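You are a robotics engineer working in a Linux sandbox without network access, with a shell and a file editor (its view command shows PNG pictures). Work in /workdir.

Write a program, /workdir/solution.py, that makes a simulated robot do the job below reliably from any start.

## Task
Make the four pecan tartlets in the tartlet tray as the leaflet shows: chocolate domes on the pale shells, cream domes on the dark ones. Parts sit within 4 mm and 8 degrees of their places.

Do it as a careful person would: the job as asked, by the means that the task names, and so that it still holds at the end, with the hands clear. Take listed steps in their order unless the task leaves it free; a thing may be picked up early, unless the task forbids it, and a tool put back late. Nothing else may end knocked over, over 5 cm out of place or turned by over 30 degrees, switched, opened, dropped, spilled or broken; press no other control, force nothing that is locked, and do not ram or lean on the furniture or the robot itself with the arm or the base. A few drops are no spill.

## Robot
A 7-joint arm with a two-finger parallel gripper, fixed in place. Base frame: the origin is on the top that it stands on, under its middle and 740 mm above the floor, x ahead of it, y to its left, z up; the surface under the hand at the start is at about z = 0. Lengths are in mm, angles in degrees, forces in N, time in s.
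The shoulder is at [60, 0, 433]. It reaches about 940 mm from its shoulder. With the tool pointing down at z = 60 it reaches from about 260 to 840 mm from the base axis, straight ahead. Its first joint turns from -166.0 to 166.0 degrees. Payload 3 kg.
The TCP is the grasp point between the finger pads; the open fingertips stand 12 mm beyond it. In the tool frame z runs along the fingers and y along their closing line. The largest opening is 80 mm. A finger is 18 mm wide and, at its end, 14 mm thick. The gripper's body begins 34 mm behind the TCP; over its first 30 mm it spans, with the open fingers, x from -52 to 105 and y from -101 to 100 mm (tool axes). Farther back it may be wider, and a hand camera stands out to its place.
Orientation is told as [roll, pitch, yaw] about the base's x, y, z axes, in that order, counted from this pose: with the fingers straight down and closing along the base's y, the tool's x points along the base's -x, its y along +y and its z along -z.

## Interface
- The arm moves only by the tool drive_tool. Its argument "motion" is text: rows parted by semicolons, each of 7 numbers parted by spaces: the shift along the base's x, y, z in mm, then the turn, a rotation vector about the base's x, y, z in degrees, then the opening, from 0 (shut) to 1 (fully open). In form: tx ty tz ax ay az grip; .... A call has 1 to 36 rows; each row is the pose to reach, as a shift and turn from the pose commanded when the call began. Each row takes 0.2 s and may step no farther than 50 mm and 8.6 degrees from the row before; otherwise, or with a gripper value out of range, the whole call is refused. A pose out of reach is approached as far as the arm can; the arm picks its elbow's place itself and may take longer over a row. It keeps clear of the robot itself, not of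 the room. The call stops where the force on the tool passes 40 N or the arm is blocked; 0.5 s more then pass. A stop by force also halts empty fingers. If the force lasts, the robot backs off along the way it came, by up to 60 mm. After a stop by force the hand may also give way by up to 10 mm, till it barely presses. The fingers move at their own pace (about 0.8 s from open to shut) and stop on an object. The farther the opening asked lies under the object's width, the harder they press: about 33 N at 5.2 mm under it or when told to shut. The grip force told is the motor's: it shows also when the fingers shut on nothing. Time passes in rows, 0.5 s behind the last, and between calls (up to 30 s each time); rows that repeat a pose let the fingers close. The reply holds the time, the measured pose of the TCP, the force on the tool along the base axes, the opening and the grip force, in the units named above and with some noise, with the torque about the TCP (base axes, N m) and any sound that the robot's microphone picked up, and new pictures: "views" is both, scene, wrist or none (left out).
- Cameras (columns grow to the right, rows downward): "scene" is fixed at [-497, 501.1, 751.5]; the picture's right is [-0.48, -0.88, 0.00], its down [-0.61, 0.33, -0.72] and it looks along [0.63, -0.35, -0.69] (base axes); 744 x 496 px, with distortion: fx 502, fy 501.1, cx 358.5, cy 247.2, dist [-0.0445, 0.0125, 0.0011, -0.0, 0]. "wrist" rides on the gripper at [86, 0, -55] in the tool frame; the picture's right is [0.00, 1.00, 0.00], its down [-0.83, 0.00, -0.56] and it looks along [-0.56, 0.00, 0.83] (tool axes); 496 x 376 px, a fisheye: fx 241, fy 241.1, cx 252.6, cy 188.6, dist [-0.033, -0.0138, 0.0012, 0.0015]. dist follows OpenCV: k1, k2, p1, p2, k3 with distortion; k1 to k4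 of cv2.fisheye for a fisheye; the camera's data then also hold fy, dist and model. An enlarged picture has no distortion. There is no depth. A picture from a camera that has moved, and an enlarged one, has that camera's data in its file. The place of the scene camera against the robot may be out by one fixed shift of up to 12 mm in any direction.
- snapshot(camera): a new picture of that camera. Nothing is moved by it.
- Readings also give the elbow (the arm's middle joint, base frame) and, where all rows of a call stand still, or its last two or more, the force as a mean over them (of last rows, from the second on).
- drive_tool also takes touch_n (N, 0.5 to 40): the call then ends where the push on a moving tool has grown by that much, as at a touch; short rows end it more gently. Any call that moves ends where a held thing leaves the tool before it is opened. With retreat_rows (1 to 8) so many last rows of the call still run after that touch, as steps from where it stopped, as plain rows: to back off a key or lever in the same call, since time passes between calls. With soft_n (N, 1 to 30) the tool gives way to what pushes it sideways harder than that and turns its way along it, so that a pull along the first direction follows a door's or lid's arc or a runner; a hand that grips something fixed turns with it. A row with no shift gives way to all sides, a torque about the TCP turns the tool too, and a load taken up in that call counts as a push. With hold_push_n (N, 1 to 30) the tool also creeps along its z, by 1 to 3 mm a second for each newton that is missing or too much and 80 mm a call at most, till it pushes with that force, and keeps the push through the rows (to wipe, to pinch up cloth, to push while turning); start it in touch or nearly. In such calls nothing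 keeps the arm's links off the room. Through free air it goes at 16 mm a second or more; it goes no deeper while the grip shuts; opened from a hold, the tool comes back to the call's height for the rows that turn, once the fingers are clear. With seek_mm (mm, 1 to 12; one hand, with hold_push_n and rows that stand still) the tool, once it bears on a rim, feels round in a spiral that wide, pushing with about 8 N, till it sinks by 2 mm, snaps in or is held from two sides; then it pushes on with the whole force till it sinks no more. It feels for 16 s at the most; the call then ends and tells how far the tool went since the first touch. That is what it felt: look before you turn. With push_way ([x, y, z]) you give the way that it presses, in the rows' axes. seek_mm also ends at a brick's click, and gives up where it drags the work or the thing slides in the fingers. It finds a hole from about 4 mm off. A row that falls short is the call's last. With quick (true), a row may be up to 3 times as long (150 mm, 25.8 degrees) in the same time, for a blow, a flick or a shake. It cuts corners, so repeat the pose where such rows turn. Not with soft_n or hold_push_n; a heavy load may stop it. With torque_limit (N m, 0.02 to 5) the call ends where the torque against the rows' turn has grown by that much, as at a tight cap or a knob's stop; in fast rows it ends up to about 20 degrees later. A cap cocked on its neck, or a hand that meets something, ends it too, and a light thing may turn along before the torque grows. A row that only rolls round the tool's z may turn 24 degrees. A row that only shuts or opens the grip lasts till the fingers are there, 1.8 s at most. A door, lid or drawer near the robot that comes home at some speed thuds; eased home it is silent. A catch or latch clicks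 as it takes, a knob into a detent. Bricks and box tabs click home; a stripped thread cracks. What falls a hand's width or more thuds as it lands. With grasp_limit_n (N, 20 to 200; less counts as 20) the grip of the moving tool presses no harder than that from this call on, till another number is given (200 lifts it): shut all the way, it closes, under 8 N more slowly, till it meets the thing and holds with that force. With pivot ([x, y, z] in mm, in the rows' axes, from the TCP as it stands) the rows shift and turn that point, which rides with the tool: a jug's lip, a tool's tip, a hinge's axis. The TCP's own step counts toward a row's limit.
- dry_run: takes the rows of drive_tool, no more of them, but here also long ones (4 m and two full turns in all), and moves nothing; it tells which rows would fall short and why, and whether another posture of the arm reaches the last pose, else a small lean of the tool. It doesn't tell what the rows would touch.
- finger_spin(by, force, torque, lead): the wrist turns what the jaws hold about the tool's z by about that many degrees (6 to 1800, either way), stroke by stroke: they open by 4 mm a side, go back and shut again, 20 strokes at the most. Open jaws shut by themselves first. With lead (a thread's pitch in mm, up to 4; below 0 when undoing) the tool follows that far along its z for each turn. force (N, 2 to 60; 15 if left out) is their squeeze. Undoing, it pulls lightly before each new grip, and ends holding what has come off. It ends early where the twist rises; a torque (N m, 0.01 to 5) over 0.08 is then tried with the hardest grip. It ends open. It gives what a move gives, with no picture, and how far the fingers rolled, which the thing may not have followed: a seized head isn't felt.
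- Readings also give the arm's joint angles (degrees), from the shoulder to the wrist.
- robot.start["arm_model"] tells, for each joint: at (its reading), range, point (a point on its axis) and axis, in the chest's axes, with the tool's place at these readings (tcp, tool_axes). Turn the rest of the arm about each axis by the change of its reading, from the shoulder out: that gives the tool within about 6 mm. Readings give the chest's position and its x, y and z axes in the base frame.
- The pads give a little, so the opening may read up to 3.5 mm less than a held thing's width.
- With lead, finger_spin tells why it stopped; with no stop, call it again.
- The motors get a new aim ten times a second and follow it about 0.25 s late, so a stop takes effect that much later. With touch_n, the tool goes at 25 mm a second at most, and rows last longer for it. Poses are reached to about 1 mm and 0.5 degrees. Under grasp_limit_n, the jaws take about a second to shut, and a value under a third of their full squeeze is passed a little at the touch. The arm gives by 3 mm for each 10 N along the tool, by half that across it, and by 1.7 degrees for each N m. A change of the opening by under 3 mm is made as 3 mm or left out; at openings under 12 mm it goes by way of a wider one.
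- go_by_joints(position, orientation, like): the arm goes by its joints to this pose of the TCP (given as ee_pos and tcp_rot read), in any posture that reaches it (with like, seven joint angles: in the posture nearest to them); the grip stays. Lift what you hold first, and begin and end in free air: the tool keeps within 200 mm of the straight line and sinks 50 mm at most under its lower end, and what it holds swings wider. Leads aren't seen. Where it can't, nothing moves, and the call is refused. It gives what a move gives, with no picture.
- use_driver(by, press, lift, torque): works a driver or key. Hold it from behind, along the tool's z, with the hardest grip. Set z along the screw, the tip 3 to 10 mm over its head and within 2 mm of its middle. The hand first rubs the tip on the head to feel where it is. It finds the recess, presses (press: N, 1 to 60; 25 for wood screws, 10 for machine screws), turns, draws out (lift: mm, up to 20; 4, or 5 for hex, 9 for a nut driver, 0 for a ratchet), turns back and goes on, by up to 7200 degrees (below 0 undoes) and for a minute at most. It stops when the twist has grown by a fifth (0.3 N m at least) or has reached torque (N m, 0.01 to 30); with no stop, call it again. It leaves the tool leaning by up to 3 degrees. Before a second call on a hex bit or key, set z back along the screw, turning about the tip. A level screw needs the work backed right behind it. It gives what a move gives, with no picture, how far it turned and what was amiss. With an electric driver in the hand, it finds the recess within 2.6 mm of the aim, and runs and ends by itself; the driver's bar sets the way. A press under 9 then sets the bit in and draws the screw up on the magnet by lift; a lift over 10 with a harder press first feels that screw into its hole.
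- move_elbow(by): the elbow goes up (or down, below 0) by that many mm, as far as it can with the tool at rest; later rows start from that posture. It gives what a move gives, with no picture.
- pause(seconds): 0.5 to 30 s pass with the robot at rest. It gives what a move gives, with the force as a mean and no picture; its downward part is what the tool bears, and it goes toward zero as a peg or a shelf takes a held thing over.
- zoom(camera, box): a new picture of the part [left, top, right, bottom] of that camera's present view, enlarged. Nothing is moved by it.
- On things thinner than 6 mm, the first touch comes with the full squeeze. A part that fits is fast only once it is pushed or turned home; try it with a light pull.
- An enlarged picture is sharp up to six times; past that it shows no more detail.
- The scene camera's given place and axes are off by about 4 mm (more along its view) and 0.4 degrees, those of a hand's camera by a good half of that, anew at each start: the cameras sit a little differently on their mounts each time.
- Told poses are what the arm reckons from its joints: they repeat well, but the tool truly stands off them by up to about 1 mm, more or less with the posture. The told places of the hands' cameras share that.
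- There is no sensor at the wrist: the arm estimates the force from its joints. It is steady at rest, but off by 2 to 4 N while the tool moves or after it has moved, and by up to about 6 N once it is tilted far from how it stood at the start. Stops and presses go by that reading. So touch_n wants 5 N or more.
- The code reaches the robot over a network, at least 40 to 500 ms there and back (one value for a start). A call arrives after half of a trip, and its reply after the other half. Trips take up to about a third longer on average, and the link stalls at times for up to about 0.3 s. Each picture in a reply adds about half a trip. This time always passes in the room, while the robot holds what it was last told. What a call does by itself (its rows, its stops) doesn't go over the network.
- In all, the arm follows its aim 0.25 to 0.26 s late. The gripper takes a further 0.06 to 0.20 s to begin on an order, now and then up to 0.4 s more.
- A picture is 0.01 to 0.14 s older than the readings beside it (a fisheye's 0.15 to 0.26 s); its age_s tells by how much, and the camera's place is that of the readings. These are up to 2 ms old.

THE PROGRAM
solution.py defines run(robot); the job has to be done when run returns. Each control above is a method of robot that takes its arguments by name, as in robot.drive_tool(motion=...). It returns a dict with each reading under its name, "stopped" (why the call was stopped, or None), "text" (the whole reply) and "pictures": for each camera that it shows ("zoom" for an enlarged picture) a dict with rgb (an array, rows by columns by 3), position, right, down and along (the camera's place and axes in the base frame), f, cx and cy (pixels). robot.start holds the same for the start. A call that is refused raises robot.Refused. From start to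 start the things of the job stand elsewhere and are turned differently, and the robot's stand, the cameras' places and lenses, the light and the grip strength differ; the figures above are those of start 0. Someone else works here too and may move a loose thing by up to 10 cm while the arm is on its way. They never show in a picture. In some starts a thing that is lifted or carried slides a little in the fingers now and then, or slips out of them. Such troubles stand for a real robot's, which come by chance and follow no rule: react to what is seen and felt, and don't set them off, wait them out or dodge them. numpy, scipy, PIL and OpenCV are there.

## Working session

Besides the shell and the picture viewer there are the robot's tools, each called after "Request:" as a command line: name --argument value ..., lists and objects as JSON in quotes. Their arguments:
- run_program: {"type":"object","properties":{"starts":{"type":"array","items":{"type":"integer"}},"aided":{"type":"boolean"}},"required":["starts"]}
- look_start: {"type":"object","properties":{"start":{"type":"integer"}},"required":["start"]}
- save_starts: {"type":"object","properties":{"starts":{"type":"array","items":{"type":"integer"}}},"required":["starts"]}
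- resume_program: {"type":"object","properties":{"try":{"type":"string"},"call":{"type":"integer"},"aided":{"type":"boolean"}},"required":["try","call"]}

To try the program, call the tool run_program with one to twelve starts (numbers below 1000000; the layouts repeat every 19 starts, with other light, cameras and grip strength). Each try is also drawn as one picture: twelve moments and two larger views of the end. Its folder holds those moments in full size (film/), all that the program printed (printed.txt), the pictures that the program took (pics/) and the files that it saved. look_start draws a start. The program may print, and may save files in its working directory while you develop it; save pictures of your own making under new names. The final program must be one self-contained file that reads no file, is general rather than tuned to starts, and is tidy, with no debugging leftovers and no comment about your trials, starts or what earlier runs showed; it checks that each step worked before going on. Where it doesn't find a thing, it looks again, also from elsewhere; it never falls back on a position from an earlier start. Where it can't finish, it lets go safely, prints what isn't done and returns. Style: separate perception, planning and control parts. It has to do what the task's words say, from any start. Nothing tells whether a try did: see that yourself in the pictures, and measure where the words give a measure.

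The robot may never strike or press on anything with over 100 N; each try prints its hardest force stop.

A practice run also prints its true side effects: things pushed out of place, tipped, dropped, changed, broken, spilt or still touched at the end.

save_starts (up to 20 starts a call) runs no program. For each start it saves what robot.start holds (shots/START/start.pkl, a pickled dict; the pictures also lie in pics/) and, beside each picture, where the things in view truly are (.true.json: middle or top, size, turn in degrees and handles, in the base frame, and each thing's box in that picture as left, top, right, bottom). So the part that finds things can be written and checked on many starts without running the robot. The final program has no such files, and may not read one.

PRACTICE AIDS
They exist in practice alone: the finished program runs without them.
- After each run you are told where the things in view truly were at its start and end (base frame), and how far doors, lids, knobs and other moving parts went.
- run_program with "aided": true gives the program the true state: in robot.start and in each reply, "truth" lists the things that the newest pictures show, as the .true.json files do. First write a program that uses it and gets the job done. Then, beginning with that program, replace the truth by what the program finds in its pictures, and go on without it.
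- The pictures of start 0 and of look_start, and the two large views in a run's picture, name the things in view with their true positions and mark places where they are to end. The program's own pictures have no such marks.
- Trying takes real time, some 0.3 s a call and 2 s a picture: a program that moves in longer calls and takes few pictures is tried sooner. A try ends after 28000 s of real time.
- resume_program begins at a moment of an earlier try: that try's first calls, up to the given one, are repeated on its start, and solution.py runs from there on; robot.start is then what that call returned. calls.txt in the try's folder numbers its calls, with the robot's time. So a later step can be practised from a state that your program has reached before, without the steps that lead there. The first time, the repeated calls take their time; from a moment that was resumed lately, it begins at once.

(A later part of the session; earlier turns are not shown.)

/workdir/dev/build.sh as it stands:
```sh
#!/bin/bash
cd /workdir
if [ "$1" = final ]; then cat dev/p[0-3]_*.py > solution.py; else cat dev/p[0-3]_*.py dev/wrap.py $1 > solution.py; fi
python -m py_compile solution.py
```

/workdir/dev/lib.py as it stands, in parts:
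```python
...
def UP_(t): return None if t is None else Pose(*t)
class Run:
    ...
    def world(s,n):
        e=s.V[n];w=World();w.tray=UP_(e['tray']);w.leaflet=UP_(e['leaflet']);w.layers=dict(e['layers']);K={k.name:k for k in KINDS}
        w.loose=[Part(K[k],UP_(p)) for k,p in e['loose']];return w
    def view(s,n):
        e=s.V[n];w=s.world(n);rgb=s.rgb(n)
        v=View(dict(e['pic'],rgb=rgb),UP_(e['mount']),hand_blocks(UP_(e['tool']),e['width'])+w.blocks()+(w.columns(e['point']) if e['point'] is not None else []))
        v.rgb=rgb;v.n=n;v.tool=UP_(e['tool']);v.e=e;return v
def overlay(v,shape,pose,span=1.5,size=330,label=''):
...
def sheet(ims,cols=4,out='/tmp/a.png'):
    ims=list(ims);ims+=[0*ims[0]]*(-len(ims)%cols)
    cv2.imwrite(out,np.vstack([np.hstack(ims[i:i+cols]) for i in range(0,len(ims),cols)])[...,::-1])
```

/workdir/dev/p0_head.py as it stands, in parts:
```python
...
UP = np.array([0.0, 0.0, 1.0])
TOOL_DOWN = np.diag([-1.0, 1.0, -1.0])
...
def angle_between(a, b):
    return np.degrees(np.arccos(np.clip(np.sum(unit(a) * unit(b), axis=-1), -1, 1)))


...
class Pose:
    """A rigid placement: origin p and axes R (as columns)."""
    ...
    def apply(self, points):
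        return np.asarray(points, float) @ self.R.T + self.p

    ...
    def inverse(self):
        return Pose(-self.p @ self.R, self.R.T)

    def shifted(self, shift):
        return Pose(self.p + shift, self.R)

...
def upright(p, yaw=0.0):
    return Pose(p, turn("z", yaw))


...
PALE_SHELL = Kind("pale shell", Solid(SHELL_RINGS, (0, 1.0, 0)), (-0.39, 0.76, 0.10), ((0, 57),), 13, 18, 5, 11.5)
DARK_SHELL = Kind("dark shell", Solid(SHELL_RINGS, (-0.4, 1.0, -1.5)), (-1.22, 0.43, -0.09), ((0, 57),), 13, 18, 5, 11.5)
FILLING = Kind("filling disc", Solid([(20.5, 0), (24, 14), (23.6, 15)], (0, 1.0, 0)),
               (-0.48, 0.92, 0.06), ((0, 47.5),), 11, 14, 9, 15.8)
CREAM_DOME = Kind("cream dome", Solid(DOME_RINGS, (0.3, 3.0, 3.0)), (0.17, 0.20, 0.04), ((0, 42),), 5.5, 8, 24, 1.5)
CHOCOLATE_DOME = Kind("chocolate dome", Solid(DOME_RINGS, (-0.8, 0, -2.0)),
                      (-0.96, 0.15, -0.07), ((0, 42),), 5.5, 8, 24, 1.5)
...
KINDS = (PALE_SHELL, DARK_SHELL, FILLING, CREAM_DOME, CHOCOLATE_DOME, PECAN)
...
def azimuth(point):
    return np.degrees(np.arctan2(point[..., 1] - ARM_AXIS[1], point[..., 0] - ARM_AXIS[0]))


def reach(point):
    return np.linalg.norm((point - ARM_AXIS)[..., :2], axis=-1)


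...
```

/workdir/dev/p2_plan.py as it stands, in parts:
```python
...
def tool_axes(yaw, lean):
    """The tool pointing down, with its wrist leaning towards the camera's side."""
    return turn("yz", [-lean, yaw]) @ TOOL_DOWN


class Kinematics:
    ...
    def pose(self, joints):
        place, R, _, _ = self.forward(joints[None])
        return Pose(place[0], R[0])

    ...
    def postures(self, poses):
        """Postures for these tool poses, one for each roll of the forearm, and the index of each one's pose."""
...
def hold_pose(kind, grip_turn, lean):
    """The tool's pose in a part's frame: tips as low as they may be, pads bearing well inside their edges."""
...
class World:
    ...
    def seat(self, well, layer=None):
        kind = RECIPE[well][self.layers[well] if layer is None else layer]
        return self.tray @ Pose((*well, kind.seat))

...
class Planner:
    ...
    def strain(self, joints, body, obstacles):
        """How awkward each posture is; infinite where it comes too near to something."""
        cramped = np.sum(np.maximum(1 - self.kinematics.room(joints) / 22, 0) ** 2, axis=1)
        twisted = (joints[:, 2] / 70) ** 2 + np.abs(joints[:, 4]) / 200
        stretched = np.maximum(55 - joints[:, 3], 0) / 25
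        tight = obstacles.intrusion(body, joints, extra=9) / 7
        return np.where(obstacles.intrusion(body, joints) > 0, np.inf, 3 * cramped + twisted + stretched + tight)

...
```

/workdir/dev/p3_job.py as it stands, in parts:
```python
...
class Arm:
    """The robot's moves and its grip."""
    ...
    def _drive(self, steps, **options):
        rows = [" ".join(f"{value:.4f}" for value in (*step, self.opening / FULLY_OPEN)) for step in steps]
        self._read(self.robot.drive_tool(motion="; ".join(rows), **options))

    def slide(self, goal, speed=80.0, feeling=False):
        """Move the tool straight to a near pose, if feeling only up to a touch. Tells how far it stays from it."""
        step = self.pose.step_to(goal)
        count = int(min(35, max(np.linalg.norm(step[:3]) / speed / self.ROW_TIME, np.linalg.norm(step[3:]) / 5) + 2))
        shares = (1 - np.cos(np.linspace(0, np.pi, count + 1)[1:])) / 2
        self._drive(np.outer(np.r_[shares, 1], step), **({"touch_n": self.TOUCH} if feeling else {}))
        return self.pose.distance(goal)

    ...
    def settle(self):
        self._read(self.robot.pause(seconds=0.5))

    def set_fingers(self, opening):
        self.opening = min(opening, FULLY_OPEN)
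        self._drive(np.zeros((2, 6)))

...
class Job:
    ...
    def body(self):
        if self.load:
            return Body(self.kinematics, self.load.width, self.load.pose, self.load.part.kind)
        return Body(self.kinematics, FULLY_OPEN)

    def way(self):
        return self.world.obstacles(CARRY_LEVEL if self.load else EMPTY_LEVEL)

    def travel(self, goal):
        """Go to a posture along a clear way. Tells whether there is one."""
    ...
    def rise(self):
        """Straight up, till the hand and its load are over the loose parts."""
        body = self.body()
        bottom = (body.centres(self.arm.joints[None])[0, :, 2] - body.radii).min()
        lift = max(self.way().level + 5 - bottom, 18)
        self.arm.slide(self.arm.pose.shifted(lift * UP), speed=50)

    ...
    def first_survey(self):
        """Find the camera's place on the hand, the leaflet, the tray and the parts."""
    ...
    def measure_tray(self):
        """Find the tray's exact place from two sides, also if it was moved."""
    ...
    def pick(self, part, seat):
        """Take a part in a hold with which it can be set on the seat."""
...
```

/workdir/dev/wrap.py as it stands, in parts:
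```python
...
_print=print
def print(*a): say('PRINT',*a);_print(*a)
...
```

```bash
cd /workdir && cat > dev/x_grip.py <<'E'
def _grip(self,width):
    out=[]
    for a in np.arange(width-0.4,width-6,-0.4):
        self.set_fingers(width+4);self.opening=a;self._drive(np.zeros((2,6)));w,f=self.width,self.squeeze
        if f>0.5: self.settle()
        out.append('%.1f:%.1f/%.1f'%(a,w,f)+('>%.1f/%.1f'%(self.width,self.squeeze) if abs(self.squeeze-f)>1 else '')+('!' if self.stopped else ''))
        if self.squeeze>12 or self.stopped: break
    _print(width,'z %.1f lean %.0f'%(self.pose.p[2],angle_between(self.pose.R[:,2],-UP)),' '.join(out));return False
Arm.grip=_grip
def _work(self):
    self.first_survey();self.measure_tray();A=self.arm
    for lean in (0,22):
        p=self.world.tray.apply((0,12,0));P=Pose(p+70*UP,tool_axes(azimuth(p)+90,lean));j,_=self.kinematics.postures([P])
        self.travel(j[np.argmin(self.planner.strain(j,self.body(),self.way()))]);A.set_fingers(15);o=[]
        for z in (36,31,29.5,28,26.5,25,23.5,22):
            A._drive(np.outer([.5,1,1],np.r_[0,0,z-(A.pose.p[2] if z==36 else zz),0,0,0]));zz=z
            r=self.arm.robot.pause(seconds=0.5);o.append('%.1f:%.1f'%(r['ee_pos'][2],r['wrist_force'][2]))
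            if r['wrist_force'][2]>9: break
        _print('touch',lean,*o);A.slide(P);A.set_fingers(80)
    for kind in (FILLING,CREAM_DOME,CHOCOLATE_DOME,PALE_SHELL,DARK_SHELL,PALE_SHELL):
        part=min((p for p in self.world.loose if p.kind is kind),key=lambda p:(p.failures,abs(reach(p.middle)-450)));part.failures+=1
        try: self.pick(part,self.world.seat((45,57)))
        except Trouble as t:
            if 'missed' not in str(t): _print(t)
        A.set_fingers(A.width+9);self.rise();A.set_fingers(80)
Job.work=_work
E
dev/build.sh dev/x_grip.py
```

```text
(no output)
```

Request:
run_program --starts '[1,2]' --aided true

```text
start 1: the program ran to its end; ended at 361 s after 279 calls; force stops 0; side effects: tl shell2 broken; tl shell3 broken; picture: runs/012_start1/film.png
truly, at the start (base frame, mm): tartlet tray middle [328.0, 4.0, 8.0], turned -130.0 degrees; plain tartlet shell middle [641.0, 268.0, 16.0], turned 43.0 degrees; pecan filling disc middle [808.0, 275.0, 8.0], turned -112.0 degrees; chocolate dome middle [77.0, -459.0, 12.0], turned 165.0 degrees; pecan half middle [153.0, -146.0, 19.0], turned -129.0 degrees; cocoa tartlet shell middle [349.0, 249.0, 10.0], turned 0.0 degrees; pecan filling disc middle [416.0, 353.0, 8.0], turned -152.0 degrees; bourbon cream dome middle [279.0, -237.0, 12.0], turned 28.0 degrees; pecan half middle [102.0, -201.0, 19.0], turned -137.0 degrees; cocoa tartlet shell middle [477.0, 115.0, 16.0], turned -104.0 degrees; pecan filling disc middle [579.0, -13.0, 8.0], turned -148.0 degrees; bourbon cream dome middle [216.0, -297.0, 13.0], turned 92.0 degrees; plain tartlet shell middle [536.0, 224.0, 16.0], turned 38.0 degrees; pecan filling disc middle [600.0, 173.0, 14.0], turned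 171.0 degrees; chocolate dome middle [95.0, -341.0, 15.0], turned 57.0 degrees; pecan half middle [1.0, -311.0, 19.0], turned -137.0 degrees
truly, at the end (base frame, mm): tartlet tray middle [328.0, 4.0, 8.0], turned -130.0 degrees; plain tartlet shell middle [641.0, 268.0, 16.0], turned 43.0 degrees; pecan filling disc middle [808.0, 275.0, 8.0], turned -112.0 degrees; chocolate dome middle [77.0, -459.0, 12.0], turned 165.0 degrees; pecan half middle [153.0, -146.0, 19.0], turned -129.0 degrees; cocoa tartlet shell middle [349.0, 249.0, 10.0], turned 0.0 degrees; pecan filling disc middle [416.0, 353.0, 8.0], turned -152.0 degrees; pecan half middle [102.0, -201.0, 19.0], turned -137.0 degrees; cocoa tartlet shell middle [477.0, 116.0, 16.0], turned -104.0 degrees; pecan filling disc middle [579.0, -13.0, 8.0], turned -148.0 degrees; plain tartlet shell middle [536.0, 224.0, 16.0], turned 38.0 degrees; pecan filling disc middle [600.0, 173.0, 14.0], turned 171.0 degrees; chocolate dome middle [95.0, -341.0, 15.0], turned 57.0 degrees; pecan half middle [1.0, -311.0, 19.0], turned -137.0 degrees; shell board middle [559.0, 191.0, 3.0], turned -135.0 degrees
touch 0 35.8:0.5 30.9:0.0 29.9:-0.2 28.3:-0.4 27.5:2.4 27.5:5.8 27.5:11.9
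touch 22 35.8:0.0 30.9:0.9 30.1:2.6 30.1:7.7 30.1:7.2 29.8:17.8
47.5 z 26.1 lean 15 47.1:47.2/0.5 46.7:45.2/3.7 46.3:45.2/4.9 45.9:45.2/4.7 45.5:46.0/2.9 45.1:45.6/3.1 44.7:45.2/5.3 44.3:45.2/4.7 43.9:40.6/25.3>42.9/31.6
found no way for the arm
found no way for the arm
57 z 33.2 lean 8 56.6:56.6/0.5 56.2:55.4/5.2 55.8:55.4/5.7 55.4:55.8/3.2 55.0:55.8/3.7 54.6:48.4/12.5>55.0/0.0 54.2:53.8/0.1 53.8:53.8/0.1 53.4:53.0/0.0 53.0:53.0/0.1 52.6:53.0/0.0 52.2:51.9/0.0 51.8:51.9/0.0 51.4:51.1/0.1 51.0:51.1/0.1
57 z 35.4 lean 15 56.6:56.9/0.1 56.2:56.2/1.2 55.8:55.0/5.4 55.4:55.8/2.7 55.0:55.8/3.0 54.6:48.4/13.9>54.2/0.0 54.2:54.2/0.1 53.8:54.2/0.0 53.4:53.0/0.0 53.0:53.0/0.1 52.6:52.3/0.1 52.2:52.3/0.0 51.8:52.3/0.2 51.4:51.1/0.1 51.0:51.1/0.1
57 z 33.1 lean 5 56.6:56.9/0.1 56.2:56.6/2.2 55.8:56.2/2.9 55.4:55.8/3.1 55.0:55.8/3.5 54.6:55.0/5.3 54.2:55.0/6.9 53.8:47.6/14.1>53.4/0.1 53.4:53.4/0.0 53.0:52.6/0.0 52.6:52.6/0.1 52.2:52.6/0.1 51.8:51.5/0.0 51.4:51.5/0.1 51.0:50.7/0.0
calls 279 clock 360.5 real 138 cpu 14

start 2: the program ran to its end; ended at 322 s after 274 calls; force stops 0; side effects: tl shell2 broken; picture: runs/012_start2/film.png
truly, at the start (base frame, mm): tartlet tray middle [313.0, 131.0, 8.0], turned -97.0 degrees; plain tartlet shell middle [66.0, 544.0, 10.0], turned 4.0 degrees; pecan filling disc middle [536.0, 348.0, 8.0], turned 168.0 degrees; chocolate dome middle [398.0, -109.0, 9.0], turned 109.0 degrees; pecan half middle [215.0, -58.0, 19.0], turned -86.0 degrees; cocoa tartlet shell middle [50.0, 327.0, 10.0], turned -41.0 degrees; pecan filling disc middle [180.0, 661.0, 8.0], turned -155.0 degrees; bourbon cream dome middle [337.0, -21.0, 15.0], turned 21.0 degrees; pecan half middle [215.0, -133.0, 19.0], turned -94.0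 degrees; cocoa tartlet shell middle [213.0, 288.0, 16.0], turned 0.0 degrees; pecan filling disc middle [424.0, 603.0, 8.0], turned 33.0 degrees; bourbon cream dome middle [180.0, -382.0, 9.0], turned -52.0 degrees; pecan half middle [215.0, -207.0, 19.0], turned -86.0 degrees; plain tartlet shell middle [322.0, 424.0, 16.0], turned 124.0 degrees; pecan filling disc middle [223.0, 382.0, 14.0], turned -89.0 degrees; chocolate dome middle [328.0, -289.0, 15.0], turned 133.0 degrees
truly, at the end (base frame, mm): tartlet tray middle [313.0, 131.0, 8.0], turned -97.0 degrees; plain tartlet shell middle [65.0, 544.0, 10.0], turned 5.0 degrees; pecan filling disc middle [536.0, 348.0, 8.0], turned 168.0 degrees; cocoa tartlet shell middle [50.0, 327.0, 10.0], turned -41.0 degrees; pecan filling disc middle [180.0, 661.0, 8.0], turned -155.0 degrees; pecan filling disc middle [424.0, 603.0, 8.0], turned 33.0 degrees; plain tartlet shell middle [322.0, 424.0, 16.0], turned 124.0 degrees; shell board middle [260.0, 430.0, 3.0], turned -90.0 degrees
touch 0 35.7:0.3 31.1:-0.4 29.3:-1.1 28.3:-1.5 27.2:0.8 27.2:5.7 27.2:12.1
touch 22 36.5:-1.0 31.7:-1.1 30.1:-0.8 29.8:3.5 29.7:11.0
47.5 z 28.9 lean 0 47.1:47.0/0.5 46.7:47.4/0.1 46.3:46.6/1.5 45.9:46.2/1.5 45.5:45.9/2.5 45.1:45.9/3.4 44.7:45.5/2.5 44.3:45.5/2.9 43.9:45.1/4.2 43.5:44.8/5.7 43.1:44.8/5.9 42.7:44.8/6.1 42.3:44.8/6.2 41.9:44.0/8.0 41.5:44.0/9.0
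found no way for the arm
found no way for the arm
57 z 30.2 lean 0 56.6:57.0/0.1 56.2:56.2/0.7 55.8:56.2/1.8 55.4:55.9/2.1 55.0:55.9/3.0 54.6:55.9/3.4 54.2:55.5/4.6 53.8:55.1/5.5 53.4:55.1/6.2 53.0:55.1/6.6 52.6:54.8/8.2 52.2:54.0/7.6 51.8:54.0/8.1 51.4:53.3/8.4 51.0:53.3/8.2
57 z 31.8 lean 12 56.6:57.0/0.1 56.2:56.2/1.1 55.8:55.1/4.9 55.4:55.9/2.0 55.0:55.5/2.6 54.6:55.5/3.4 54.2:53.6/0.0!
57 z 26.3 lean 8 56.6:56.6/0.1 56.2:56.6/0.1 55.8:55.9/0.7 55.4:55.5/2.2 55.0:55.5/2.5 54.6:55.1/2.7 54.2:55.1/3.4 53.8:63.6/0.0!
calls 274 clock 321.9 real 132 cpu 12
```

```bash
cd /workdir && cat > dev/x_grip.py <<'E'
import dataclasses
def _grip(self,width):
    J=STATE['job'];part=STATE['part'];k=part.kind;yaw=(part.pose.inverse()@self.pose@Pose(R=TOOL_DOWN)).yaw
    for lean in STATE['leans']:
        out=[]
        for tip in STATE['tips']:
            self.set_fingers(width+8)
            g=part.pose@upright((0,0,0),yaw)@hold_pose(dataclasses.replace(k,tip_height=tip),0,lean)
            self.slide(g,30);self.slide(g,30)
            self.opening=STATE['ask'];self._drive(np.zeros((2,6)));st=self.stopped;f=self.squeeze;self.settle()
            out.append('%d(%.1f):%.1f/%.1f'%(tip,self.pose.p[2],self.width,self.squeeze)+('!' if st else ''))
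            if k.seat==5 and (st or f>12 or self.squeeze<1): break
        _print(k.name,'z0 %.1f'%part.pose.p[2],'lean',lean,*out)
    return False
Arm.grip=_grip
def _work(self):
    self.first_survey();self.measure_tray();A=self.arm;Planner.LEANS=(0,8,15)
    for kind,leans,tips,ask in ((FILLING,(0,6,15),(4,7,9,11,13),43),(CREAM_DOME,(0,15),(3,6,8),38.5),(CHOCOLATE_DOME,(15,),(3,6,8),38.5),(PALE_SHELL,(0,),(5,7,9,11,13,15),53),(DARK_SHELL,(8,),(5,7,9,11,13),53),(PALE_SHELL,(18,),(5,7,9,11,13),53)):
      for _ in range(2):
        part=min((p for p in self.world.loose if p.kind is kind),key=lambda p:(p.failures,abs(reach(p.middle)-450)));part.failures+=1
        STATE.update(part=part,leans=leans,tips=tips,ask=ask);ok=False
        try: self.pick(part,self.world.seat((45,57)).shifted(30*UP))
        except Trouble as t:
            ok='missed' in str(t)
            if not ok: _print(t)
        A.set_fingers(A.width+9);self.rise();A.set_fingers(80)
        if ok: break
Job.work=_work
E
dev/build.sh dev/x_grip.py; grep -A3 -B3 "63.6" runs/012_start2/log.txt | head; grep STOP runs/012_start2/log.txt
```

```text
[244] == grasps pale shell [ 64. 544.   3.] 668 [ 75.  41.  12. 123.   1.  16. -91.] lean 8 w 57 cost 2.1
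[247] refit 2 sup 0.96/1.00 at [ 64.1 543.8   0. ] tilt 0.2 d 2.6/4.7 err [-1.9 -0.3 -0.5] T 0 
[249] refit 3 sup 0.95/0.98 at [ 64.2 543.8   0. ] tilt 0.2 d 0.1/3.7 err [-1.8 -0.2 -0.5] T 0 
[271] STOP drive_tool stopped in row 2: the held thing left the tool; the commanded pose is now the measured one [63.6, 544.1, 26.3] [1.0, 1.8, -1.9]
[237] STOP drive_tool stopped in row 2: the held thing left the tool; the commanded pose is now the measured one [212.4, 287.7, 31.8] [-0.1, 0.7, -0.7]
[271] STOP drive_tool stopped in row 2: the held thing left the tool; the commanded pose is now the measured one [63.6, 544.1, 26.3] [1.0, 1.8, -1.9]
```

Request:
run_program --starts '[2,7]' --aided true

```text
start 2: the program ran to its end; ended at 400 s after 337 calls; force stops 0; side effects: none; picture: runs/013_start2/film.png
truly, at the start (base frame, mm): tartlet tray middle [313.0, 131.0, 8.0], turned -97.0 degrees; plain tartlet shell middle [66.0, 544.0, 10.0], turned 4.0 degrees; pecan filling disc middle [536.0, 348.0, 8.0], turned 168.0 degrees; chocolate dome middle [398.0, -109.0, 9.0], turned 109.0 degrees; pecan half middle [215.0, -58.0, 19.0], turned -86.0 degrees; cocoa tartlet shell middle [50.0, 327.0, 10.0], turned -41.0 degrees; pecan filling disc middle [180.0, 661.0, 8.0], turned -155.0 degrees; bourbon cream dome middle [337.0, -21.0, 15.0], turned 21.0 degrees; pecan half middle [215.0, -133.0, 19.0], turned -94.0 degrees; cocoa tartlet shell middle [213.0, 288.0, 16.0], turned 0.0 degrees; pecan filling disc middle [424.0, 603.0, 8.0], turned 33.0 degrees; bourbon cream dome middle [180.0, -382.0, 9.0], turned -52.0 degrees; pecan half middle [215.0, -207.0, 19.0], turned -86.0 degrees; plain tartlet shell middle [322.0, 424.0, 16.0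], turned 124.0 degrees; pecan filling disc middle [223.0, 382.0, 14.0], turned -89.0 degrees; chocolate dome middle [328.0, -289.0, 15.0], turned 133.0 degrees
truly, at the end (base frame, mm): tartlet tray middle [313.0, 131.0, 8.0], turned -97.0 degrees; plain tartlet shell middle [66.0, 544.0, 10.0], turned 3.0 degrees; pecan filling disc middle [536.0, 348.0, 8.0], turned 168.0 degrees; chocolate dome middle [398.0, -109.0, 9.0], turned 109.0 degrees; cocoa tartlet shell middle [-9.0, 288.0, 10.0], turned -40.0 degrees; pecan filling disc middle [180.0, 661.0, 8.0], turned -155.0 degrees; bourbon cream dome middle [337.0, -21.0, 15.0], turned 22.0 degrees; cocoa tartlet shell middle [213.0, 288.0, 16.0], turned 0.0 degrees; pecan filling disc middle [424.0, 603.0, 8.0], turned 33.0 degrees; plain tartlet shell middle [322.0, 424.0, 16.0], turned 124.0 degrees; pecan filling disc middle [222.0, 382.0, 14.0], turned -88.0 degrees; shell board middle [260.0, 430.0, 3.0], turned -90.0 degrees
filling disc z0 5.6 lean 0 4(21.4):44.8/5.6 7(24.1):44.8/6.0 9(26.0):44.8/7.1 11(28.5):44.8/5.9 13(30.0):44.8/6.0
filling disc z0 5.6 lean 6 4(22.4):44.8/6.3 7(25.6):44.8/6.9 9(27.4):44.8/5.8 11(29.7):44.8/5.9 13(31.2):44.8/5.3
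filling disc z0 5.6 lean 15 4(24.1):44.4/6.2 7(26.3):44.8/6.7 9(28.7):44.8/5.9 11(31.0):44.8/5.7 13(33.0):44.4/6.5
the views of a cream dome do not agree
cream dome z0 7.7 lean 0 3(22.5):40.0/4.8 6(26.2):40.0/3.9 8(27.7):39.6/4.8
cream dome z0 7.7 lean 15 3(24.7):40.0/4.0 6(28.7):39.6/5.2 8(29.4):40.0/3.8
chocolate dome z0 8.1 lean 15 3(24.7):41.1/9.0 6(28.6):40.7/5.9 8(30.5):39.6/3.1
pale shell z0 6.7 lean 0 5(23.8):54.4/6.3 7(25.8):54.8/4.1 9(26.8):54.4/5.3 11(30.0):54.4/5.8 13(31.9):54.8/4.3 15(34.2):54.4/5.5
dark shell z0 -0.0 lean 8 5(17.8):54.8/5.7 7(20.3):54.8/5.2 9(22.1):54.4/6.1 11(24.8):54.8/6.9 13(26.8):54.4/5.3
pale shell z0 0.4 lean 18 5(19.8):54.8/6.6 7(22.2):54.8/5.8 9(23.5):54.8/6.1 11(25.9):54.8/5.5 13(27.9):54.8/6.0
calls 337 clock 399.5 real 149 cpu 14

start 7: the program ran to its end; ended at 404 s after 339 calls; force stops 0; side effects: none; picture: runs/013_start7/film.png
truly, at the start (base frame, mm): tartlet tray middle [274.0, 28.0, 8.0], turned -87.0 degrees; plain tartlet shell middle [447.0, 536.0, 10.0], turned -165.0 degrees; pecan filling disc middle [133.0, 517.0, 11.0], turned 113.0 degrees; chocolate dome middle [117.0, -481.0, 9.0], turned 133.0 degrees; pecan half middle [204.0, -153.0, 19.0], turned -88.0 degrees; cocoa tartlet shell middle [101.0, 290.0, 14.0], turned 89.0 degrees; pecan filling disc middle [385.0, 253.0, 8.0], turned 106.0 degrees; bourbon cream dome middle [522.0, -326.0, 9.0], turned -162.0 degrees; pecan half middle [202.0, -228.0, 19.0], turned -96.0 degrees; cocoa tartlet shell middle [255.0, 314.0, 16.0], turned -176.0 degrees; pecan filling disc middle [363.0, 418.0, 8.0], turned 98.0 degrees; bourbon cream dome middle [433.0, -243.0, 9.0], turned -21.0 degrees; pecan half middle [199.0,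 -302.0, 19.0], turned -88.0 degrees; plain tartlet shell middle [191.0, 189.0, 16.0], turned 66.0 degrees; pecan filling disc middle [226.0, 461.0, 14.0], turned 132.0 degrees; chocolate dome middle [352.0, -330.0, 13.0], turned -130.0 degrees
truly, at the end (base frame, mm): tartlet tray middle [274.0, 28.0, 8.0], turned -87.0 degrees; plain tartlet shell middle [447.0, 536.0, 10.0], turned -165.0 degrees; pecan filling disc middle [133.0, 518.0, 11.0], turned 112.0 degrees; chocolate dome middle [117.0, -481.0, 9.0], turned 133.0 degrees; pecan half middle [204.0, -153.0, 19.0], turned -88.0 degrees; cocoa tartlet shell middle [101.0, 290.0, 14.0], turned 90.0 degrees; pecan filling disc middle [385.0, 253.0, 8.0], turned 106.0 degrees; bourbon cream dome middle [522.0, -326.0, 9.0], turned -162.0 degrees; pecan half middle [202.0, -228.0, 19.0], turned -96.0 degrees; cocoa tartlet shell middle [255.0, 314.0, 16.0], turned -176.0 degrees; pecan filling disc middle [363.0, 418.0, 8.0], turned 98.0 degrees; bourbon cream dome middle [433.0, -243.0, 9.0], turned -21.0 degrees; pecan half middle [199.0, -302.0, 19.0], turned -88.0 degrees; plain tartlet shell middle [191.0, 189.0, 16.0], turned 66.0 degrees; pecan filling disc middle [226.0, 461.0, 14.0], turned 134.0 degrees; chocolate dome middle [352.0, -330.0, 13.0], turned -130.0 degrees
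filling disc z0 4.7 lean 0 4(20.6):44.7/7.3 7(24.4):44.7/6.2 9(25.0):44.9/6.4 11(27.9):44.7/5.8 13(29.8):44.7/6.1
filling disc z0 4.7 lean 6 4(20.9):44.7/5.8 7(24.5):44.7/6.8 9(26.5):44.7/6.1 11(29.0):44.5/6.2 13(30.3):44.7/5.8
filling disc z0 4.7 lean 15 4(22.3):44.7/5.7 7(25.6):44.8/6.1 9(28.0):44.7/5.8 11(29.5):44.7/6.4 13(31.9):44.5/6.4
the views of a cream dome do not agree
the views of a cream dome do not agree
chocolate dome z0 2.5 lean 15 3(18.9):41.2/10.9 6(22.3):40.9/9.2 8(24.1):40.9/10.1
pale shell z0 -0.7 lean 0 5(16.4):54.7/7.4 7(18.5):54.7/8.0 9(20.9):55.0/6.2 11(22.7):54.9/6.7 13(24.7):54.9/6.6 15(26.9):54.7/8.1
the views of a dark shell do not agree
dark shell z0 5.1 lean 8 5(22.6):54.6/6.2 7(25.1):54.5/6.9 9(26.9):54.5/6.3 11(29.3):54.6/7.5 13(30.8):54.5/6.3
found no way for the arm
pale shell z0 -1.6 lean 18 5(18.1):54.9/5.5 7(19.7):54.9/6.3 9(20.9):54.6/7.0 11(22.7):54.6/7.1 13(25.1):54.7/7.9
calls 339 clock 403.9 real 159 cpu 18
```

```bash
cd /workdir && cat > /tmp/f.py <<'E'
exec(open('/workdir/dev/lib.py').read())
for d,ns in (('012_start2',list(range(229,239))+list(range(266,273))),):
    R=Run(d);C={e['n']:e for e in R.log if e['t']=='call'}
    for n in ns:
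        r=C[n]['r'];print(n,C[n]['k'],'%.1f'%(80*float(C[n]['kw']['motion'].split()[-1])) if 'motion' in C[n]['kw'] else '','|',r['clock'],r['ee_pos'],r['wrist_force'],r['gripper_width'],r['grip_force'],bool(r['stopped']))
for d in ('011','012_start1','012_start2','013_start2','013_start7'):
    R=Run(d);t=0;o=[];last=80
    for e in R.log:
        if e['t']!='call' or 'clock' not in e['r']: continue
        r=e['r']
        if e['k']=='drive_tool' and e['kw']['motion'].count(';')==1:
            a=80*float(e['kw']['motion'].split()[-1])
            if a<last and (r['gripper_width']-a>0.9 or r['stopped'] or r['grip_force']>11): o.append('%.1f/%.1f/%.0f/t%.1f%s'%(a,r['gripper_width']-a,r['grip_force'],r['clock']-t,'K' if r['stopped'] or r['grip_force']>12 else ''))
        t=r['clock'];last=r['gripper_width']
    print(d,' '.join(o[:26]))
E
python /tmp/f.py
```

```text
229 pause  | 268.8 [212.5, 287.8, 32.0] [-0.8, 1.1, -0.2] 55.9 1.8 False
230 drive_tool 61.0 | 270.0 [212.5, 287.8, 31.9] [-0.8, 1.2, -0.7] 60.7 0.0 False
231 drive_tool 55.0 | 271.2 [212.5, 287.8, 31.9] [-0.7, 1.2, -0.5] 55.5 2.6 False
232 pause  | 272.2 [212.5, 287.8, 31.9] [-0.7, 1.2, -0.7] 55.5 2.3 False
233 drive_tool 61.0 | 273.4 [212.5, 287.8, 31.9] [-0.5, 1.2, -0.9] 60.7 0.1 False
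234 drive_tool 54.6 | 274.6 [212.5, 287.8, 31.9] [-0.7, 1.2, -0.6] 55.5 3.4 False
235 pause  | 275.7 [212.5, 287.8, 31.9] [-0.7, 1.2, -0.5] 55.5 3.2 False
236 drive_tool 61.0 | 276.9 [212.5, 287.8, 31.9] [-0.7, 1.2, -0.8] 60.7 0.0 False
237 drive_tool 54.2 | 278.6 [212.4, 287.7, 31.8] [-0.1, 0.7, -0.7] 53.6 0.0 True
238 drive_tool 62.6 | 279.6 [212.4, 287.7, 31.7] [0.1, 0.6, -0.4] 62.5 0.1 False
266 pause  | 311.4 [64.0, 543.6, 26.5] [0.3, 1.1, -1.3] 55.1 2.6 False
267 drive_tool 61.0 | 312.6 [64.0, 543.6, 26.5] [0.2, 0.9, -1.4] 61.4 0.0 False
268 drive_tool 54.2 | 313.8 [64.0, 543.6, 26.5] [0.4, 1.1, -1.4] 55.1 3.4 False
269 pause  | 314.8 [64.0, 543.6, 26.5] [0.4, 1.2, -1.3] 55.1 3.2 False
270 drive_tool 61.0 | 316.0 [64.0, 543.6, 26.4] [0.3, 0.9, -1.5] 61.0 0.0 False
271 drive_tool 53.8 | 317.8 [63.6, 544.1, 26.3] [1.0, 1.8, -1.9] 63.6 0.0 True
272 drive_tool 72.6 | 318.9 [63.6, 544.3, 26.3] [1.0, 1.8, -1.9] 72.9 0.1 False
011 54.0/-0.2/0/t1.3K 54.0/1.0/5/t1.4 54.0/0.2/0/t1.3K 54.0/-5.6/14/t1.5K 54.0/-6.0/13/t1.4K 54.0/1.0/5/t1.7
012_start1 43.9/-3.3/25/t1.3K 54.6/-6.2/12/t1.3K 54.6/-6.2/14/t1.3K 55.8/0.4/3/t1.4K 53.8/-6.2/14/t1.3K
012_start2 44.3/1.2/3/t1.2 43.9/1.2/4/t1.2 43.5/1.3/6/t1.2 43.1/1.7/6/t1.2 42.7/2.1/6/t1.1 42.3/2.5/6/t1.2 41.9/2.1/8/t1.2 41.5/2.5/9/t1.6 54.6/1.3/3/t1.1 54.2/1.3/5/t1.2 53.8/1.3/6/t1.2 53.4/1.7/6/t1.2 53.0/2.1/7/t1.1 52.6/2.2/8/t1.2 52.2/1.8/8/t1.2 51.8/2.2/8/t1.2 51.4/1.9/8/t1.2 51.0/2.3/8/t1.2 54.2/-0.6/0/t1.7K 53.8/9.8/0/t1.8K
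013_start2 43.0/1.8/6/t1.2 43.0/1.8/6/t1.4 43.0/1.8/6/t1.4 43.0/1.8/6/t1.4 43.0/1.8/6/t1.2 43.0/1.8/6/t1.2 43.0/1.8/7/t1.2 43.0/1.8/6/t1.2 43.0/1.8/6/t1.2 43.0/1.4/6/t1.2 43.0/1.4/7/t1.2 43.0/1.8/7/t1.3 43.0/1.8/6/t1.2 43.0/1.8/6/t1.2 43.0/1.4/6/t1.2 38.5/1.5/4/t1.2 38.5/1.5/4/t1.7 38.5/1.1/5/t1.7 38.5/1.5/4/t1.1 38.5/1.1/5/t1.4 38.5/1.5/3/t1.4 38.5/2.6/9/t1.2 38.5/2.2/6/t1.2 38.5/1.1/3/t1.1 53.0/1.4/5/t1.2 53.0/1.8/4/t1.2
013_start7 43.0/1.7/8/t1.8 43.0/1.7/6/t1.9 43.0/1.9/6/t1.6 43.0/1.7/6/t1.8 43.0/1.7/6/t1.8 43.0/1.7/6/t1.9 43.0/1.7/7/t1.9 43.0/1.7/6/t1.4 43.0/1.5/6/t1.9 43.0/1.7/6/t1.7 43.0/1.7/6/t1.7 43.0/1.8/6/t1.7 43.0/1.7/6/t1.9 43.0/1.7/6/t1.7 43.0/1.5/6/t1.6 38.5/2.7/11/t1.2 38.5/2.4/10/t1.1 38.5/2.4/11/t1.3 53.0/1.7/8/t1.8 53.0/1.7/8/t1.9 53.0/2.0/6/t1.8 53.0/1.9/7/t1.9 53.0/1.9/6/t1.7 53.0/1.7/8/t1.9 53.0/1.5/8/t1.1 53.0/1.5/7/t1.2
```

Request:
run_program --starts '[1]' --aided true

```text
start 1: the program ran to its end; ended at 318 s after 243 calls; force stops 0; side effects: tl shell0 broken; tl shell2 broken; tl shell3 broken; picture: runs/014_start1/film.png
truly, at the start (base frame, mm): tartlet tray middle [328.0, 4.0, 8.0], turned -130.0 degrees; plain tartlet shell middle [641.0, 268.0, 16.0], turned 43.0 degrees; pecan filling disc middle [808.0, 275.0, 8.0], turned -112.0 degrees; chocolate dome middle [77.0, -459.0, 12.0], turned 165.0 degrees; pecan half middle [153.0, -146.0, 19.0], turned -129.0 degrees; cocoa tartlet shell middle [349.0, 249.0, 10.0], turned 0.0 degrees; pecan filling disc middle [416.0, 353.0, 8.0], turned -152.0 degrees; bourbon cream dome middle [279.0, -237.0, 12.0], turned 28.0 degrees; pecan half middle [102.0, -201.0, 19.0], turned -137.0 degrees; cocoa tartlet shell middle [477.0, 115.0, 16.0], turned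 -104.0 degrees; pecan filling disc middle [579.0, -13.0, 8.0], turned -148.0 degrees; bourbon cream dome middle [216.0, -297.0, 13.0], turned 92.0 degrees; plain tartlet shell middle [536.0, 224.0, 16.0], turned 38.0 degrees; pecan filling disc middle [600.0, 173.0, 14.0], turned 171.0 degrees; chocolate dome middle [95.0, -341.0, 15.0], turned 57.0 degrees; pecan half middle [1.0, -311.0, 19.0], turned -137.0 degrees
truly, at the end (base frame, mm): tartlet tray middle [328.0, 4.0, 8.0], turned -130.0 degrees; plain tartlet shell middle [604.0, 307.0, 16.0], turned 43.0 degrees; pecan filling disc middle [808.0, 275.0, 8.0], turned -112.0 degrees; chocolate dome middle [76.0, -459.0, 12.0], turned 164.0 degrees; pecan half middle [153.0, -146.0, 19.0], turned -129.0 degrees; cocoa tartlet shell middle [349.0, 249.0, 10.0], turned 0.0 degrees; pecan filling disc middle [417.0, 353.0, 8.0], turned -144.0 degrees; bourbon cream dome middle [279.0, -237.0, 12.0], turned 28.0 degrees; pecan half middle [102.0, -201.0, 19.0], turned -137.0 degrees; cocoa tartlet shell middle [478.0, 115.0, 16.0], turned -103.0 degrees; pecan filling disc middle [579.0, -13.0, 8.0], turned -148.0 degrees; bourbon cream dome middle [216.0, -297.0, 13.0], turned 92.0 degrees; pecan half middle [52.0, -256.0, 19.0], turned -129.0 degrees; plain tartlet shell middle [536.0, 224.0, 16.0], turned 38.0 degrees; pecan filling disc middle [600.0, 173.0, 14.0], turned 171.0 degrees; chocolate dome middle [95.0, -341.0, 15.0], turned 57.0 degrees
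filling disc z0 1.0 lean 0 4(17.1):44.5/8.7 7(19.7):44.5/9.4 9(22.1):44.5/7.9 11(23.9):44.1/9.8 13(26.2):44.5/8.5
filling disc z0 1.0 lean 6 4(17.8):44.5/8.4 7(20.9):44.5/10.7 9(23.0):44.1/10.9 11(24.9):44.5/9.8 13(28.7):41.7/0.4
filling disc z0 1.0 lean 15 4(18.9):44.1/8.6 7(22.1):44.1/9.0 9(23.2):44.1/8.9 11(25.6):39.8/24.7! 13(27.7):43.3/1.6
the views of a cream dome do not agree
the views of a cream dome do not agree
chocolate dome z0 4.4 lean 15 3(21.0):40.6/13.8 6(24.0):40.2/13.4 8(26.5):40.6/11.6
pale shell z0 8.4 lean 0 5(24.6):52.6/0.0!
dark shell z0 7.7 lean 8 5(25.6):53.4/0.1!
pale shell z0 7.8 lean 18 5(26.9):53.0/0.0!
calls 243 clock 318.1 real 121 cpu 14
```

```bash
cd /workdir
cat > /tmp/f.py <<'E'
exec(open('/workdir/dev/lib.py').read())
K={k.name:k for k in KINDS};ims=[]
for d in ('014','013_start7','013_start2'):
    R=Run(d);F=[f for f in R.fits if 'dome' in f['kind'][0]]
    F=[f for f in F if 'cream' in f['kind'][0]][:3]+[f for f in F if 'choc' in f['kind'][0]][:2]
    for f in F:
        p=UP_(f['pose']);t=f['truth'];print(d,f['views'],f['kind'],p.p,'tilt %.1f'%p.tilt,t.get('tilt'),'err',p.apply(9*UP)-t['centre'],'%.2f'%f['support'])
        ims.append(overlay(R.view(f['views'][-1]),K[f['kind'][0]].shape,p,size=280))
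sheet(ims,5)
E
python /tmp/f.py; grep -B2 -A1 -E "found no way|dark shell do not" runs/013_start7/log.txt | cut -c1-170
```

```text
014 [129] ['cream dome'] [ 215.7 -297.6    8.8] tilt 4.1 12 err [-0.2  0.   4.8] 1.00
014 [129, 132] ['cream dome'] [ 214.7 -296.7    6.9] tilt 9.4 12 err [-0.2 -0.6  2.8] 0.89
014 [129, 132, 136] ['cream dome'] [ 214.4 -296.7    7.2] tilt 12.2 12 err [-0.1 -0.9  3. ] 0.78
014 [163] ['chocolate dome'] [  76.4 -459.7    2.6] tilt 1.1 10 err [-0.5 -0.6 -0.4] 0.98
014 [163, 166] ['chocolate dome'] [  75.4 -459.8    3.6] tilt 4.6 10 err [-0.9 -0.9  0.5] 0.96
013_start7 [129] ['cream dome'] [ 432.2 -243.2    2.4] tilt 0.8 0 err [-1.  -0.2  2.4] 1.00
013_start7 [129, 132] ['cream dome'] [ 432.6 -243.1    0.2] tilt 5.5 0 err [-1.2  0.1  0.2] 1.00
013_start7 [129, 132, 135] ['cream dome'] [ 432.7 -243.1    0.2] tilt 6.0 0 err [-1.2  0.1  0.2] 1.00
013_start7 [161] ['chocolate dome'] [ 351.7 -329.5    1.6] tilt 1.8 11 err [-0.2  0.8 -2.4] 0.99
013_start7 [161, 164] ['chocolate dome'] [ 351.4 -329.2    2.3] tilt 4.6 11 err [ 0.1  0.9 -1.7] 0.93
013_start2 [126] ['cream dome'] [ 180.4 -381.5    2.6] tilt 0.7 0 err [0.3 0.6 2.6] 1.00
013_start2 [126, 129] ['cream dome'] [ 180.8 -381.7    0.5] tilt 4.9 0 err [0.  0.4 0.5] 0.87
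013_start2 [126, 129, 132] ['cream dome'] [ 181.1 -381.8    0.1] tilt 7.6 0 err [-0.1  0.5 -0. ] 0.97
013_start2 [187] ['chocolate dome'] [ 327.1 -288.     4.6] tilt 1.3 0 err [-0.8  1.2 -1.4] 1.00
013_start2 [187, 191] ['chocolate dome'] [ 327.3 -288.5    8.6] tilt 2.1 0 err [-0.8  0.8  2.6] 0.96
```

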